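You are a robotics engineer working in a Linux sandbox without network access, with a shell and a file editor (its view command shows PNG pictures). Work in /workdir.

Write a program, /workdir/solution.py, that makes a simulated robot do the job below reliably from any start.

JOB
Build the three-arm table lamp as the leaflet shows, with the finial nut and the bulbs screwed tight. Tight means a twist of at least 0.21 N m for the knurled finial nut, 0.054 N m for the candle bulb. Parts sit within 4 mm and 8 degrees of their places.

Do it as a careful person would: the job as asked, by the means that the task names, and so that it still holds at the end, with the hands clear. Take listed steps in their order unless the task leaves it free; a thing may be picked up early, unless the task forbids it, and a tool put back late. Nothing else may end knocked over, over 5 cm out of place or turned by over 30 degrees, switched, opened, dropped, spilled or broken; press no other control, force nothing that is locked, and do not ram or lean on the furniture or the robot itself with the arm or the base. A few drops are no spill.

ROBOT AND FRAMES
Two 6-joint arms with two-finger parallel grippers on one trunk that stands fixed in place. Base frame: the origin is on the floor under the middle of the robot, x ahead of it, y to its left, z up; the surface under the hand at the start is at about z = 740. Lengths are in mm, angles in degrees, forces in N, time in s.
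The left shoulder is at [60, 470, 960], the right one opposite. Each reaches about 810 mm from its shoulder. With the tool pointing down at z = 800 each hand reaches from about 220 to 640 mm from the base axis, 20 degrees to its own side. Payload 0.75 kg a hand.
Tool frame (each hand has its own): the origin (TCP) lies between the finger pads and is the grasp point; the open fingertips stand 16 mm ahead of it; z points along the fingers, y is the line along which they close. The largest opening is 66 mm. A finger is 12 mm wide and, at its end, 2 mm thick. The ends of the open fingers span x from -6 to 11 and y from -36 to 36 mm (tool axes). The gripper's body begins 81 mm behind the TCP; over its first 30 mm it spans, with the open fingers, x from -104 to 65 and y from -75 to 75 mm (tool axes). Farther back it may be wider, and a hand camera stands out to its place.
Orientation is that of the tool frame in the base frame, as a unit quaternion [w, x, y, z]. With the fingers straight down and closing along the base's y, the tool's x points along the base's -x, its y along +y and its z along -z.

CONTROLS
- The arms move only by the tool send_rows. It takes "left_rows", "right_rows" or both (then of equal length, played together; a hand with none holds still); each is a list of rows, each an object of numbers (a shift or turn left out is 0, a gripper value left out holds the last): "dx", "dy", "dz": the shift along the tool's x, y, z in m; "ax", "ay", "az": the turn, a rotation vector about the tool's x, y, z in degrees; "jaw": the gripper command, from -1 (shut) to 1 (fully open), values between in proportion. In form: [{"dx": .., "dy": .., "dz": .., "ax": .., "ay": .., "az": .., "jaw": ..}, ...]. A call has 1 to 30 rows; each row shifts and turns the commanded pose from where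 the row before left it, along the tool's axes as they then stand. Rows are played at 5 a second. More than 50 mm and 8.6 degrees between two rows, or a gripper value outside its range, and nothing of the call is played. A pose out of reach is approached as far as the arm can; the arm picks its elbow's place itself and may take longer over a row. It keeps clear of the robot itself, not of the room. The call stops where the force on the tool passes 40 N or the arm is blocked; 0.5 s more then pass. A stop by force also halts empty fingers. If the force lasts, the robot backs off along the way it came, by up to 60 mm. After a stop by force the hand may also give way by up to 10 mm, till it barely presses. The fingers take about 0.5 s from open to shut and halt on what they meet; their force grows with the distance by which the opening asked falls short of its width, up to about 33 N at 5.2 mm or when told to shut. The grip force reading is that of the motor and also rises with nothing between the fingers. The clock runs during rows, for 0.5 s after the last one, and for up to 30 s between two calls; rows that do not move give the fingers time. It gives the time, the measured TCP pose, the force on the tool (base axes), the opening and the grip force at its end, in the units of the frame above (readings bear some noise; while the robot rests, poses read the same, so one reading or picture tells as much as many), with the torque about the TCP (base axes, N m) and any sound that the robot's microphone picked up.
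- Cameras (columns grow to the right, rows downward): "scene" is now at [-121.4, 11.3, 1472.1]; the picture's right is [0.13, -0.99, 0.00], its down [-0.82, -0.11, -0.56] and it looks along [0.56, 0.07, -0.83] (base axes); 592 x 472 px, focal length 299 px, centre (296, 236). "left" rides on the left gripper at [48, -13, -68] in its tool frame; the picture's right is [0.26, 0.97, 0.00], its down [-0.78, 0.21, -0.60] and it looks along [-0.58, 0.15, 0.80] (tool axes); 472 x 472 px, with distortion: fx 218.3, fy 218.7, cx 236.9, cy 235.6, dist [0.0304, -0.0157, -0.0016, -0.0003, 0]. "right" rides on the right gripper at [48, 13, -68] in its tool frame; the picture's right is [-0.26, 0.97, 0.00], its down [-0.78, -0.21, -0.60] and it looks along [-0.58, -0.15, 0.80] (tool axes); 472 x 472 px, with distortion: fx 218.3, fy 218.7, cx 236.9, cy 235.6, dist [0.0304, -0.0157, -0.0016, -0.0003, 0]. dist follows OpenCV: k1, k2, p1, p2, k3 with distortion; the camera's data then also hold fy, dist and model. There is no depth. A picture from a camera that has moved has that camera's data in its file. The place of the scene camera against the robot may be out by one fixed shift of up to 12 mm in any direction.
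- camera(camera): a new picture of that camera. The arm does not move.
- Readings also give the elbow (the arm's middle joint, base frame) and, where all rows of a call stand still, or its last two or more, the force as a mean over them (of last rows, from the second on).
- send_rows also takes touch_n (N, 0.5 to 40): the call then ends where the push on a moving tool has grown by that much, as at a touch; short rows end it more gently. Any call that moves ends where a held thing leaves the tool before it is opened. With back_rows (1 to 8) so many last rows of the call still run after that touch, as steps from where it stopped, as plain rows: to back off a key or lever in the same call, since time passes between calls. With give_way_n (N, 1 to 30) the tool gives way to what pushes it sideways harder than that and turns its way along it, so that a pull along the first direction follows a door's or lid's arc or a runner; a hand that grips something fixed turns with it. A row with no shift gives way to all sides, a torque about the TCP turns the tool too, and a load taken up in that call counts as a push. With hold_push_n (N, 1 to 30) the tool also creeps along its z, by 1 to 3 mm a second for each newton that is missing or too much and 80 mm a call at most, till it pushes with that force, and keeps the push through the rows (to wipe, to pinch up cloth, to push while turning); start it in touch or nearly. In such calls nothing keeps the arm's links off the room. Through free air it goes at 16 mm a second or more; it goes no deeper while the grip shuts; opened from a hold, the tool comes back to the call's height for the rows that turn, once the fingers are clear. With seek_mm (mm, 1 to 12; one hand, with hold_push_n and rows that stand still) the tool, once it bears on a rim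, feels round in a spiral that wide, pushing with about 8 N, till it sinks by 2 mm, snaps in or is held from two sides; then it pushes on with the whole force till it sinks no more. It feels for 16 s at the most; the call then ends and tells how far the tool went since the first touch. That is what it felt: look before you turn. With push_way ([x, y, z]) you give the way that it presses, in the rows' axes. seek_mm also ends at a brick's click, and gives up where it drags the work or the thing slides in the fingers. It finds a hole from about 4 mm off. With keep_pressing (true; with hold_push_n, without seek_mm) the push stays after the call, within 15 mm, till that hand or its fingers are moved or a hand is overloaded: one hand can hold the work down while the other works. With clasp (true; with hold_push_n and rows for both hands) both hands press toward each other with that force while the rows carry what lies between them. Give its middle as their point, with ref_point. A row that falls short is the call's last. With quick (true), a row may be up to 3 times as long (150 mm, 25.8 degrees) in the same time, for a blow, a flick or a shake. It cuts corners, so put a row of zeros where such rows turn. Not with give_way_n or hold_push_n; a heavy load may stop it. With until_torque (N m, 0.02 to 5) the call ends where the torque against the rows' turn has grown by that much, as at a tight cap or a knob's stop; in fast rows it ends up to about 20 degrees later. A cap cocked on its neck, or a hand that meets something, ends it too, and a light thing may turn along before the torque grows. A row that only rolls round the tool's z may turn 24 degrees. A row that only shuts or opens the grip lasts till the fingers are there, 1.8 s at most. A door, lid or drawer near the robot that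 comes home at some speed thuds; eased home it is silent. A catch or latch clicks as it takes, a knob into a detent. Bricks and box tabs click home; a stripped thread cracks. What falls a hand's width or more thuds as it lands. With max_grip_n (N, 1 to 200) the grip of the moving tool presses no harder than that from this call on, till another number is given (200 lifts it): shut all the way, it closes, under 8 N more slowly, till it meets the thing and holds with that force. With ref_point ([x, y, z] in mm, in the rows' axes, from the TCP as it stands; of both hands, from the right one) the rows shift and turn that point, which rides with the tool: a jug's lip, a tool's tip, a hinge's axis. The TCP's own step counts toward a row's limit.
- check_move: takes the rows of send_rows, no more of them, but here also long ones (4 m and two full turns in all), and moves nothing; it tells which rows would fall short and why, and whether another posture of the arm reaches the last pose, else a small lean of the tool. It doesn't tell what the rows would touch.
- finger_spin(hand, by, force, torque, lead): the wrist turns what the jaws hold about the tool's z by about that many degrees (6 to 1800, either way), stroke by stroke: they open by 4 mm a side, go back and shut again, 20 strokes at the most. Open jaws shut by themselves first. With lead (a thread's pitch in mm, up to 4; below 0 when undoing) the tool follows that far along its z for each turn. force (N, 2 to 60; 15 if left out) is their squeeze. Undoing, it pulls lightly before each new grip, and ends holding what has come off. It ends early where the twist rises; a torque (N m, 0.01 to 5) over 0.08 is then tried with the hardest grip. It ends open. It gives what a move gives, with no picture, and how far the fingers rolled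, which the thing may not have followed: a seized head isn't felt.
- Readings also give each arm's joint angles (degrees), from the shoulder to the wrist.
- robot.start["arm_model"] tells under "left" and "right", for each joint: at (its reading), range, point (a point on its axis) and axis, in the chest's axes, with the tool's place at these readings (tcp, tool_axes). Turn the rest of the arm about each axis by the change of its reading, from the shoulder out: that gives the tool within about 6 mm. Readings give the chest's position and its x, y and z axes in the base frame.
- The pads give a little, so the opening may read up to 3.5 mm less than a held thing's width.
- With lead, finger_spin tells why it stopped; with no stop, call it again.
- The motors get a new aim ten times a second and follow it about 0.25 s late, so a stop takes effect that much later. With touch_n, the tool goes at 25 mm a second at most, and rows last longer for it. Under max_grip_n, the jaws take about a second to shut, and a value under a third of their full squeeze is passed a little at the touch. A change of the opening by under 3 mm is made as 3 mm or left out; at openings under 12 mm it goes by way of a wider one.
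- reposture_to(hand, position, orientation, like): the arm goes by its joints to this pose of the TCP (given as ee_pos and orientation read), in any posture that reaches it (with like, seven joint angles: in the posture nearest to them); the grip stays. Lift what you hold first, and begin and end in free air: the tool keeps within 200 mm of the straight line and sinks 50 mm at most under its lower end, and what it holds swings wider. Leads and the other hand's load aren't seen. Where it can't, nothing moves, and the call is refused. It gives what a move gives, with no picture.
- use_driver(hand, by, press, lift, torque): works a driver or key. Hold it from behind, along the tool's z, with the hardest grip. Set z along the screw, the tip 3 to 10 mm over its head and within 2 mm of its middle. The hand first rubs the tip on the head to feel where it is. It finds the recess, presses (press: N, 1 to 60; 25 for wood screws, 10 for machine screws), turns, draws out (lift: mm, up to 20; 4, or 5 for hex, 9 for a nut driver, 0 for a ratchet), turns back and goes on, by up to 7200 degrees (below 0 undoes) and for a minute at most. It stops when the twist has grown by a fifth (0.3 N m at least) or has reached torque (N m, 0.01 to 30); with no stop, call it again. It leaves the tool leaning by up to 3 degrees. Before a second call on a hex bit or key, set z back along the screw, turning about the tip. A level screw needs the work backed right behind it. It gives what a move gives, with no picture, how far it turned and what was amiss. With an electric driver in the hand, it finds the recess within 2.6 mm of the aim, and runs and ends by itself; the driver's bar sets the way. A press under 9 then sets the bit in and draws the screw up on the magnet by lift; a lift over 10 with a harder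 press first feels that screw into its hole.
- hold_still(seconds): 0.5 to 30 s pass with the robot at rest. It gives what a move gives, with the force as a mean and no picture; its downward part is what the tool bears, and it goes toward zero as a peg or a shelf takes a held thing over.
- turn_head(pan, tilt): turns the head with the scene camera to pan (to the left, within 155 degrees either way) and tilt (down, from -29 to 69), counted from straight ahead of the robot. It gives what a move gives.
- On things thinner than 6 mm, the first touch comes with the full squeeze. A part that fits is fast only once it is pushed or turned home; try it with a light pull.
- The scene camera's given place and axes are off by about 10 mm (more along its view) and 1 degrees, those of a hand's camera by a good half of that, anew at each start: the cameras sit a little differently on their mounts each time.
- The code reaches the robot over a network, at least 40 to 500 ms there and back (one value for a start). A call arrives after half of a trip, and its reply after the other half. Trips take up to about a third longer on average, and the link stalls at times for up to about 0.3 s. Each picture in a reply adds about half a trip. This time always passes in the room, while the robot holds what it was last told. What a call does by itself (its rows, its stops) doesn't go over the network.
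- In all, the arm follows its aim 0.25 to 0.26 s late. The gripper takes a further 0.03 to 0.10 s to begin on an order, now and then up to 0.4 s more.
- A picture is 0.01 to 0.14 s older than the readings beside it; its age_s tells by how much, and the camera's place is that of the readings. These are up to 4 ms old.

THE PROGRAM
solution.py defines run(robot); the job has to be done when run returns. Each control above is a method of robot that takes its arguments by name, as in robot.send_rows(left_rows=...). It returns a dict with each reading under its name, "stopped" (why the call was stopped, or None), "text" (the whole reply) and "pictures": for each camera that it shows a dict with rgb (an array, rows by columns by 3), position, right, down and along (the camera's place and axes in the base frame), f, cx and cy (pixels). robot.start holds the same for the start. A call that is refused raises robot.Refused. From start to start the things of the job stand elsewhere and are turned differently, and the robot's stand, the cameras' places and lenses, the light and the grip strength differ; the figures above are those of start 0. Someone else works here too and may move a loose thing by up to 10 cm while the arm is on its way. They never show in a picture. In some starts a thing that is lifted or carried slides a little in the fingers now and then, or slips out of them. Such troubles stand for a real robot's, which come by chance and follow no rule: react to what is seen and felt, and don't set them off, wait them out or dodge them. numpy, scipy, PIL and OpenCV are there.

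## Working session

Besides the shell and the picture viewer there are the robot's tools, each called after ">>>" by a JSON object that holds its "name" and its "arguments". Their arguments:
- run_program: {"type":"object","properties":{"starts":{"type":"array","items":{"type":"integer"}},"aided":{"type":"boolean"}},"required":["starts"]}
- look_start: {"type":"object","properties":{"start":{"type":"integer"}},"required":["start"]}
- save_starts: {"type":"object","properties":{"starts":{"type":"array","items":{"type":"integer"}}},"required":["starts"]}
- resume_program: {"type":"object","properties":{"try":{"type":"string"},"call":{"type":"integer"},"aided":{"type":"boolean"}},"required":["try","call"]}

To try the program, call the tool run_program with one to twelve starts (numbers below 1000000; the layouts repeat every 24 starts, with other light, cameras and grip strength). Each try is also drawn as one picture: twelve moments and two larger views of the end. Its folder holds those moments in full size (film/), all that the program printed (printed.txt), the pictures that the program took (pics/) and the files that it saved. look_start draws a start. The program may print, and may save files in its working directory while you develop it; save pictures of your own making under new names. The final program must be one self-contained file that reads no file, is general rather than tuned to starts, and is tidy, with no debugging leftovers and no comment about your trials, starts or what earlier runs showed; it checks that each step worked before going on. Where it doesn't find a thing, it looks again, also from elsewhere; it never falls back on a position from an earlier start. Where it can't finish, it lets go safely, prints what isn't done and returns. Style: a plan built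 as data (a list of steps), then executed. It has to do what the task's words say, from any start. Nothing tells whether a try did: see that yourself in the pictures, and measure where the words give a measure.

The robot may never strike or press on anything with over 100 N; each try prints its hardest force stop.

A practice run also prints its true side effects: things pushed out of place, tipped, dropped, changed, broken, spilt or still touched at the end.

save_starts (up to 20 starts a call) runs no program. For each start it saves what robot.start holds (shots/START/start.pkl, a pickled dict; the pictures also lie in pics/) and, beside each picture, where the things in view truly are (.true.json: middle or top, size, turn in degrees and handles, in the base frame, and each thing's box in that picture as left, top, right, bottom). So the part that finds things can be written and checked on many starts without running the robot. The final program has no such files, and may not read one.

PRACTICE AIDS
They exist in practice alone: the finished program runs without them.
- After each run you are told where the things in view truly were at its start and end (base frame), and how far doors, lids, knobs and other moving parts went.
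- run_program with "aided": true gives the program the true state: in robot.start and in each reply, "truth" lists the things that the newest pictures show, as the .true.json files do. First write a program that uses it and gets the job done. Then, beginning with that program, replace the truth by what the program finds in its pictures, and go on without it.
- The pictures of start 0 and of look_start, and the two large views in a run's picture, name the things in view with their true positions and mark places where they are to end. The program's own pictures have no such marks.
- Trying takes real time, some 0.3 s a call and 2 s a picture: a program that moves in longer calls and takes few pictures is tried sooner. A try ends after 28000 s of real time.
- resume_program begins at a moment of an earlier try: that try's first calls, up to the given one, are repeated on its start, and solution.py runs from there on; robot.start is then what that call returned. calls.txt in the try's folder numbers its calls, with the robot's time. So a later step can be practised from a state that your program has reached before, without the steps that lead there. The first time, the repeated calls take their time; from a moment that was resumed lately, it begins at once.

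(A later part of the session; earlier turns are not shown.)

```bash
cd /workdir/runs; grep -E "turned|seen|shut|truth" 033_start0/out.txt | sed -E "s/at \[[^]]*\] err//; s/None.*//" | grep -v truth | cut -c1-110 | tail -36; echo; cut -c1-200 030_start0/out.txt | tail -30
```

```text
 seen [ 435.1  -108.66  903.83] 0.37 hand off [-1.21  1.68  0.5 ]
33 shut 860.3   F [4.  4.4 0.6] M [-0.01  0.02 -0.07] w 26.6 33.0 
36 turned 874.9   F [ 3.4  2.9 -0.7] M [0.07 0.14 0.03] w 26.6 33.2 
 seen [ 435.   -108.99  902.81] 0.35 hand off [ 0.45 -0.68  0.08]
42 shut 891.5   F [8.2 7.9 0.9] M [-0.28  0.04 -0.03] w 27.1 33.3 
45 turned 905.6   F [5.  4.3 0.3] M [-0.03  0.24  0.04] w 26.8 33.0 
 seen [ 434.65 -108.83  901.78] 0.36 hand off [0.87 0.24 1.46]
51 shut 922.5   F [7.7 8.2 0.7] M [-0.29  0.15 -0.05] w 26.8 33.3 
54 turned 936.6   F [7.8 6.2 0.5] M [-0.03  0.28  0.05] w 26.6 33.0 
 seen [ 434.78 -108.97  900.55] 0.37 hand off [0.41 0.02 0.18]
60 shut 953.4   F [ 1.6  2.  -0.4] M [-0.21 -0.16 -0.02] w 26.4 32.3 
62 turned 958.1   F [-0.1  0.1  2.8] M [-0.03  0.14  0.05] w 26.4 33.0 
64 turned 962.8   F [-5.6 -5.1  0.2] M [ 0.16 -0.28  0.03] w 26.4 33.0 
66 turned 967.4   F [-6.6 -5.2  0.7] M [ 0.11 -0.06  0.04] w 26.4 32.9 
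68 turned 972.0   F [8.1 6.4 0.5] M [-0.35 -0.01  0.08] w 26.4 32.5 
70 turned 976.7   F [8.6 7.4 0.9] M [-0.37  0.16  0.06] w 26.4 33.3 
72 turned 981.5   F [5.7 5.  0. ] M [-0.13  0.07  0.09] w 26.4 33.2 
74 turned 986.2   F [ 7.5  5.9 -0.3] M [0.01 0.15 0.18] w 26.6 32.7 
 seen [ 434.58 -108.84  899.09] 0.36 hand off [1.34 0.99 0.6 ]
80 shut 1002.7   F [8.4 7.5 0.2] M [-0.3   0.13 -0.02] w 26.6 32.5 
82 turned 1007.5   F [-2.3 -1.1  1.5] M [-0.05 -0.04  0.25] w 27.1 33.0 
84 turned 1012.4   F [1.1 0.9 3.4] M [-0.16 -0.06  0.41] w 26.6 32.8 
86 turned 1017.0   F [ 0.8 -0.3  0.9] M [-0.01 -0.15  0.23] w 26.6 32.9 
88 turned 1021.8   F [ 1.7 -0.2 -0.9] M [-0.02 -0.09  0.13] w 26.4 32.7 
90 turned 1026.4   F [0.8 3.  0.6] M [-0.05 -0.02  0.03] w 25.3 32.8 
92 turned 1030.5   F [-0.8  0.2 -0.3] M [-0.16  0.06  0.02] w 0.0 25.6 stopped in row 11 (right hand): the hel
94 turned 1035.4   F [5.  9.1 1.5] M [ 0.14 -0.16  0.08] w 0.0 25.7 
 seen [ 434.83 -109.68  897.48] 0.14 hand off [-0.68 -4.02 -4.65]
100 shut 1052.5   F [6.1 5.4 1.4] M [-0.07 -0.05  0.  ] w 26.4 32.8 
102 turned 1057.1   F [-3.8 -4.9  1.1] M [ 0.19 -0.38  0.24] w 26.4 32.7 
104 turned 1061.8   F [-0.9 -0.9  1.9] M [ 0.03 -0.02  0.33] w 26.6 33.2 
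106 turned 1066.4   F [2.7 1.  2.2] M [-0.05 -0.24  0.3 ] w 26.2 33.0 
108 turned 1070.5   F [ 5.3  5.3 -0.3] M [-0.18  0.05  0.04] w 0.0 25.9 stopped in row 10 (right hand): the he
110 turned 1075.4   F [7.2 2.9 2.3] M [ 0.11 -0.12 -0.03] w 0.0 25.8 
112 turned 1080.1   F [10.7  4.4  2.8] M [ 0.   -0.09  0.  ] w 0.0 25.8 
114 turned 1084.8   F [13.1  4.8  2.3] M [ 0.    0.1  -0.04] w 0.0 25.6 

   e 0 [-0.38 -0.79 -0.2 ]
   e 13 [-0.41  0.89 -0.22]
   e 5 [2.06 0.01 2.6 ]
   e 0 [-1.04  0.3  -1.5 ]
   e 13 [-0.65  0.65 -2.52]
   e 5 [ 0.41 -1.12  0.84]
   e 0 [1.11 0.6  1.79]
   seen hover [ 436.69 -108.45  915.43] tilt 1.3 0.21
20 touch 723.3 at [ 434.31 -106.92  923.12] err [ 0.29 -0.09 -2.47  0.21 -0.32  0.05] F [ 2.9  2.5 12.6] M [-0.25  0.19  0.06] w 26.6 32.5 None {}
[ 435.08 -109.03  906.53]
   seen touch [ 435.97 -108.83  907.41] tilt 2.6 0.23
23 turned 730.1 at [ 436.05 -107.08  922.74] err  F [-3.5 -3.9  1.6] M [ 0.4  -0.21  0.28] w 26.6 32.6 None {}
[ 434.71 -108.77  906.13]
   seen 0 [ 435.64 -108.97  906.63] tilt 2.0 0.08
26 turned 737.0 at [ 436.85 -109.27  922.29] err  F [9.8 8.9 0.8] M [-0.21  0.1   0.07] w 26.6 33.2 None {}
[ 434.76 -108.89  905.68]
   seen 1 [ 433.99 -108.55  906.63] tilt 0.7 0.13
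29 turned 743.6 at [ 435.68 -111.14  922.06] err  F [10.1  8.4  0.1] M [-0.22  0.27  0.07] w 26.6 33.2 None {}
[ 435.03 -109.08  905.46]
   seen 2 [ 435.9  -109.31  906.79] tilt 2.6 0.26
Traceback (most recent call last):
  File "<string>", line 23, in run
  File "solution.py", line 9, in experiment
    twist(R,C,60,1); rep(robot,'turned',R,None,1); say(N()[:3,3]); P=watch(D,L,'nut',k,N(),pics)
    ~~~~~^^^^^^^^^^
  File "<string>", line 214, in twist
  File "/workdir/dev/src/50_hand.py", line 75, in follow
    raise Trouble("out of reach")
<run_path>.Trouble: out of reach
```

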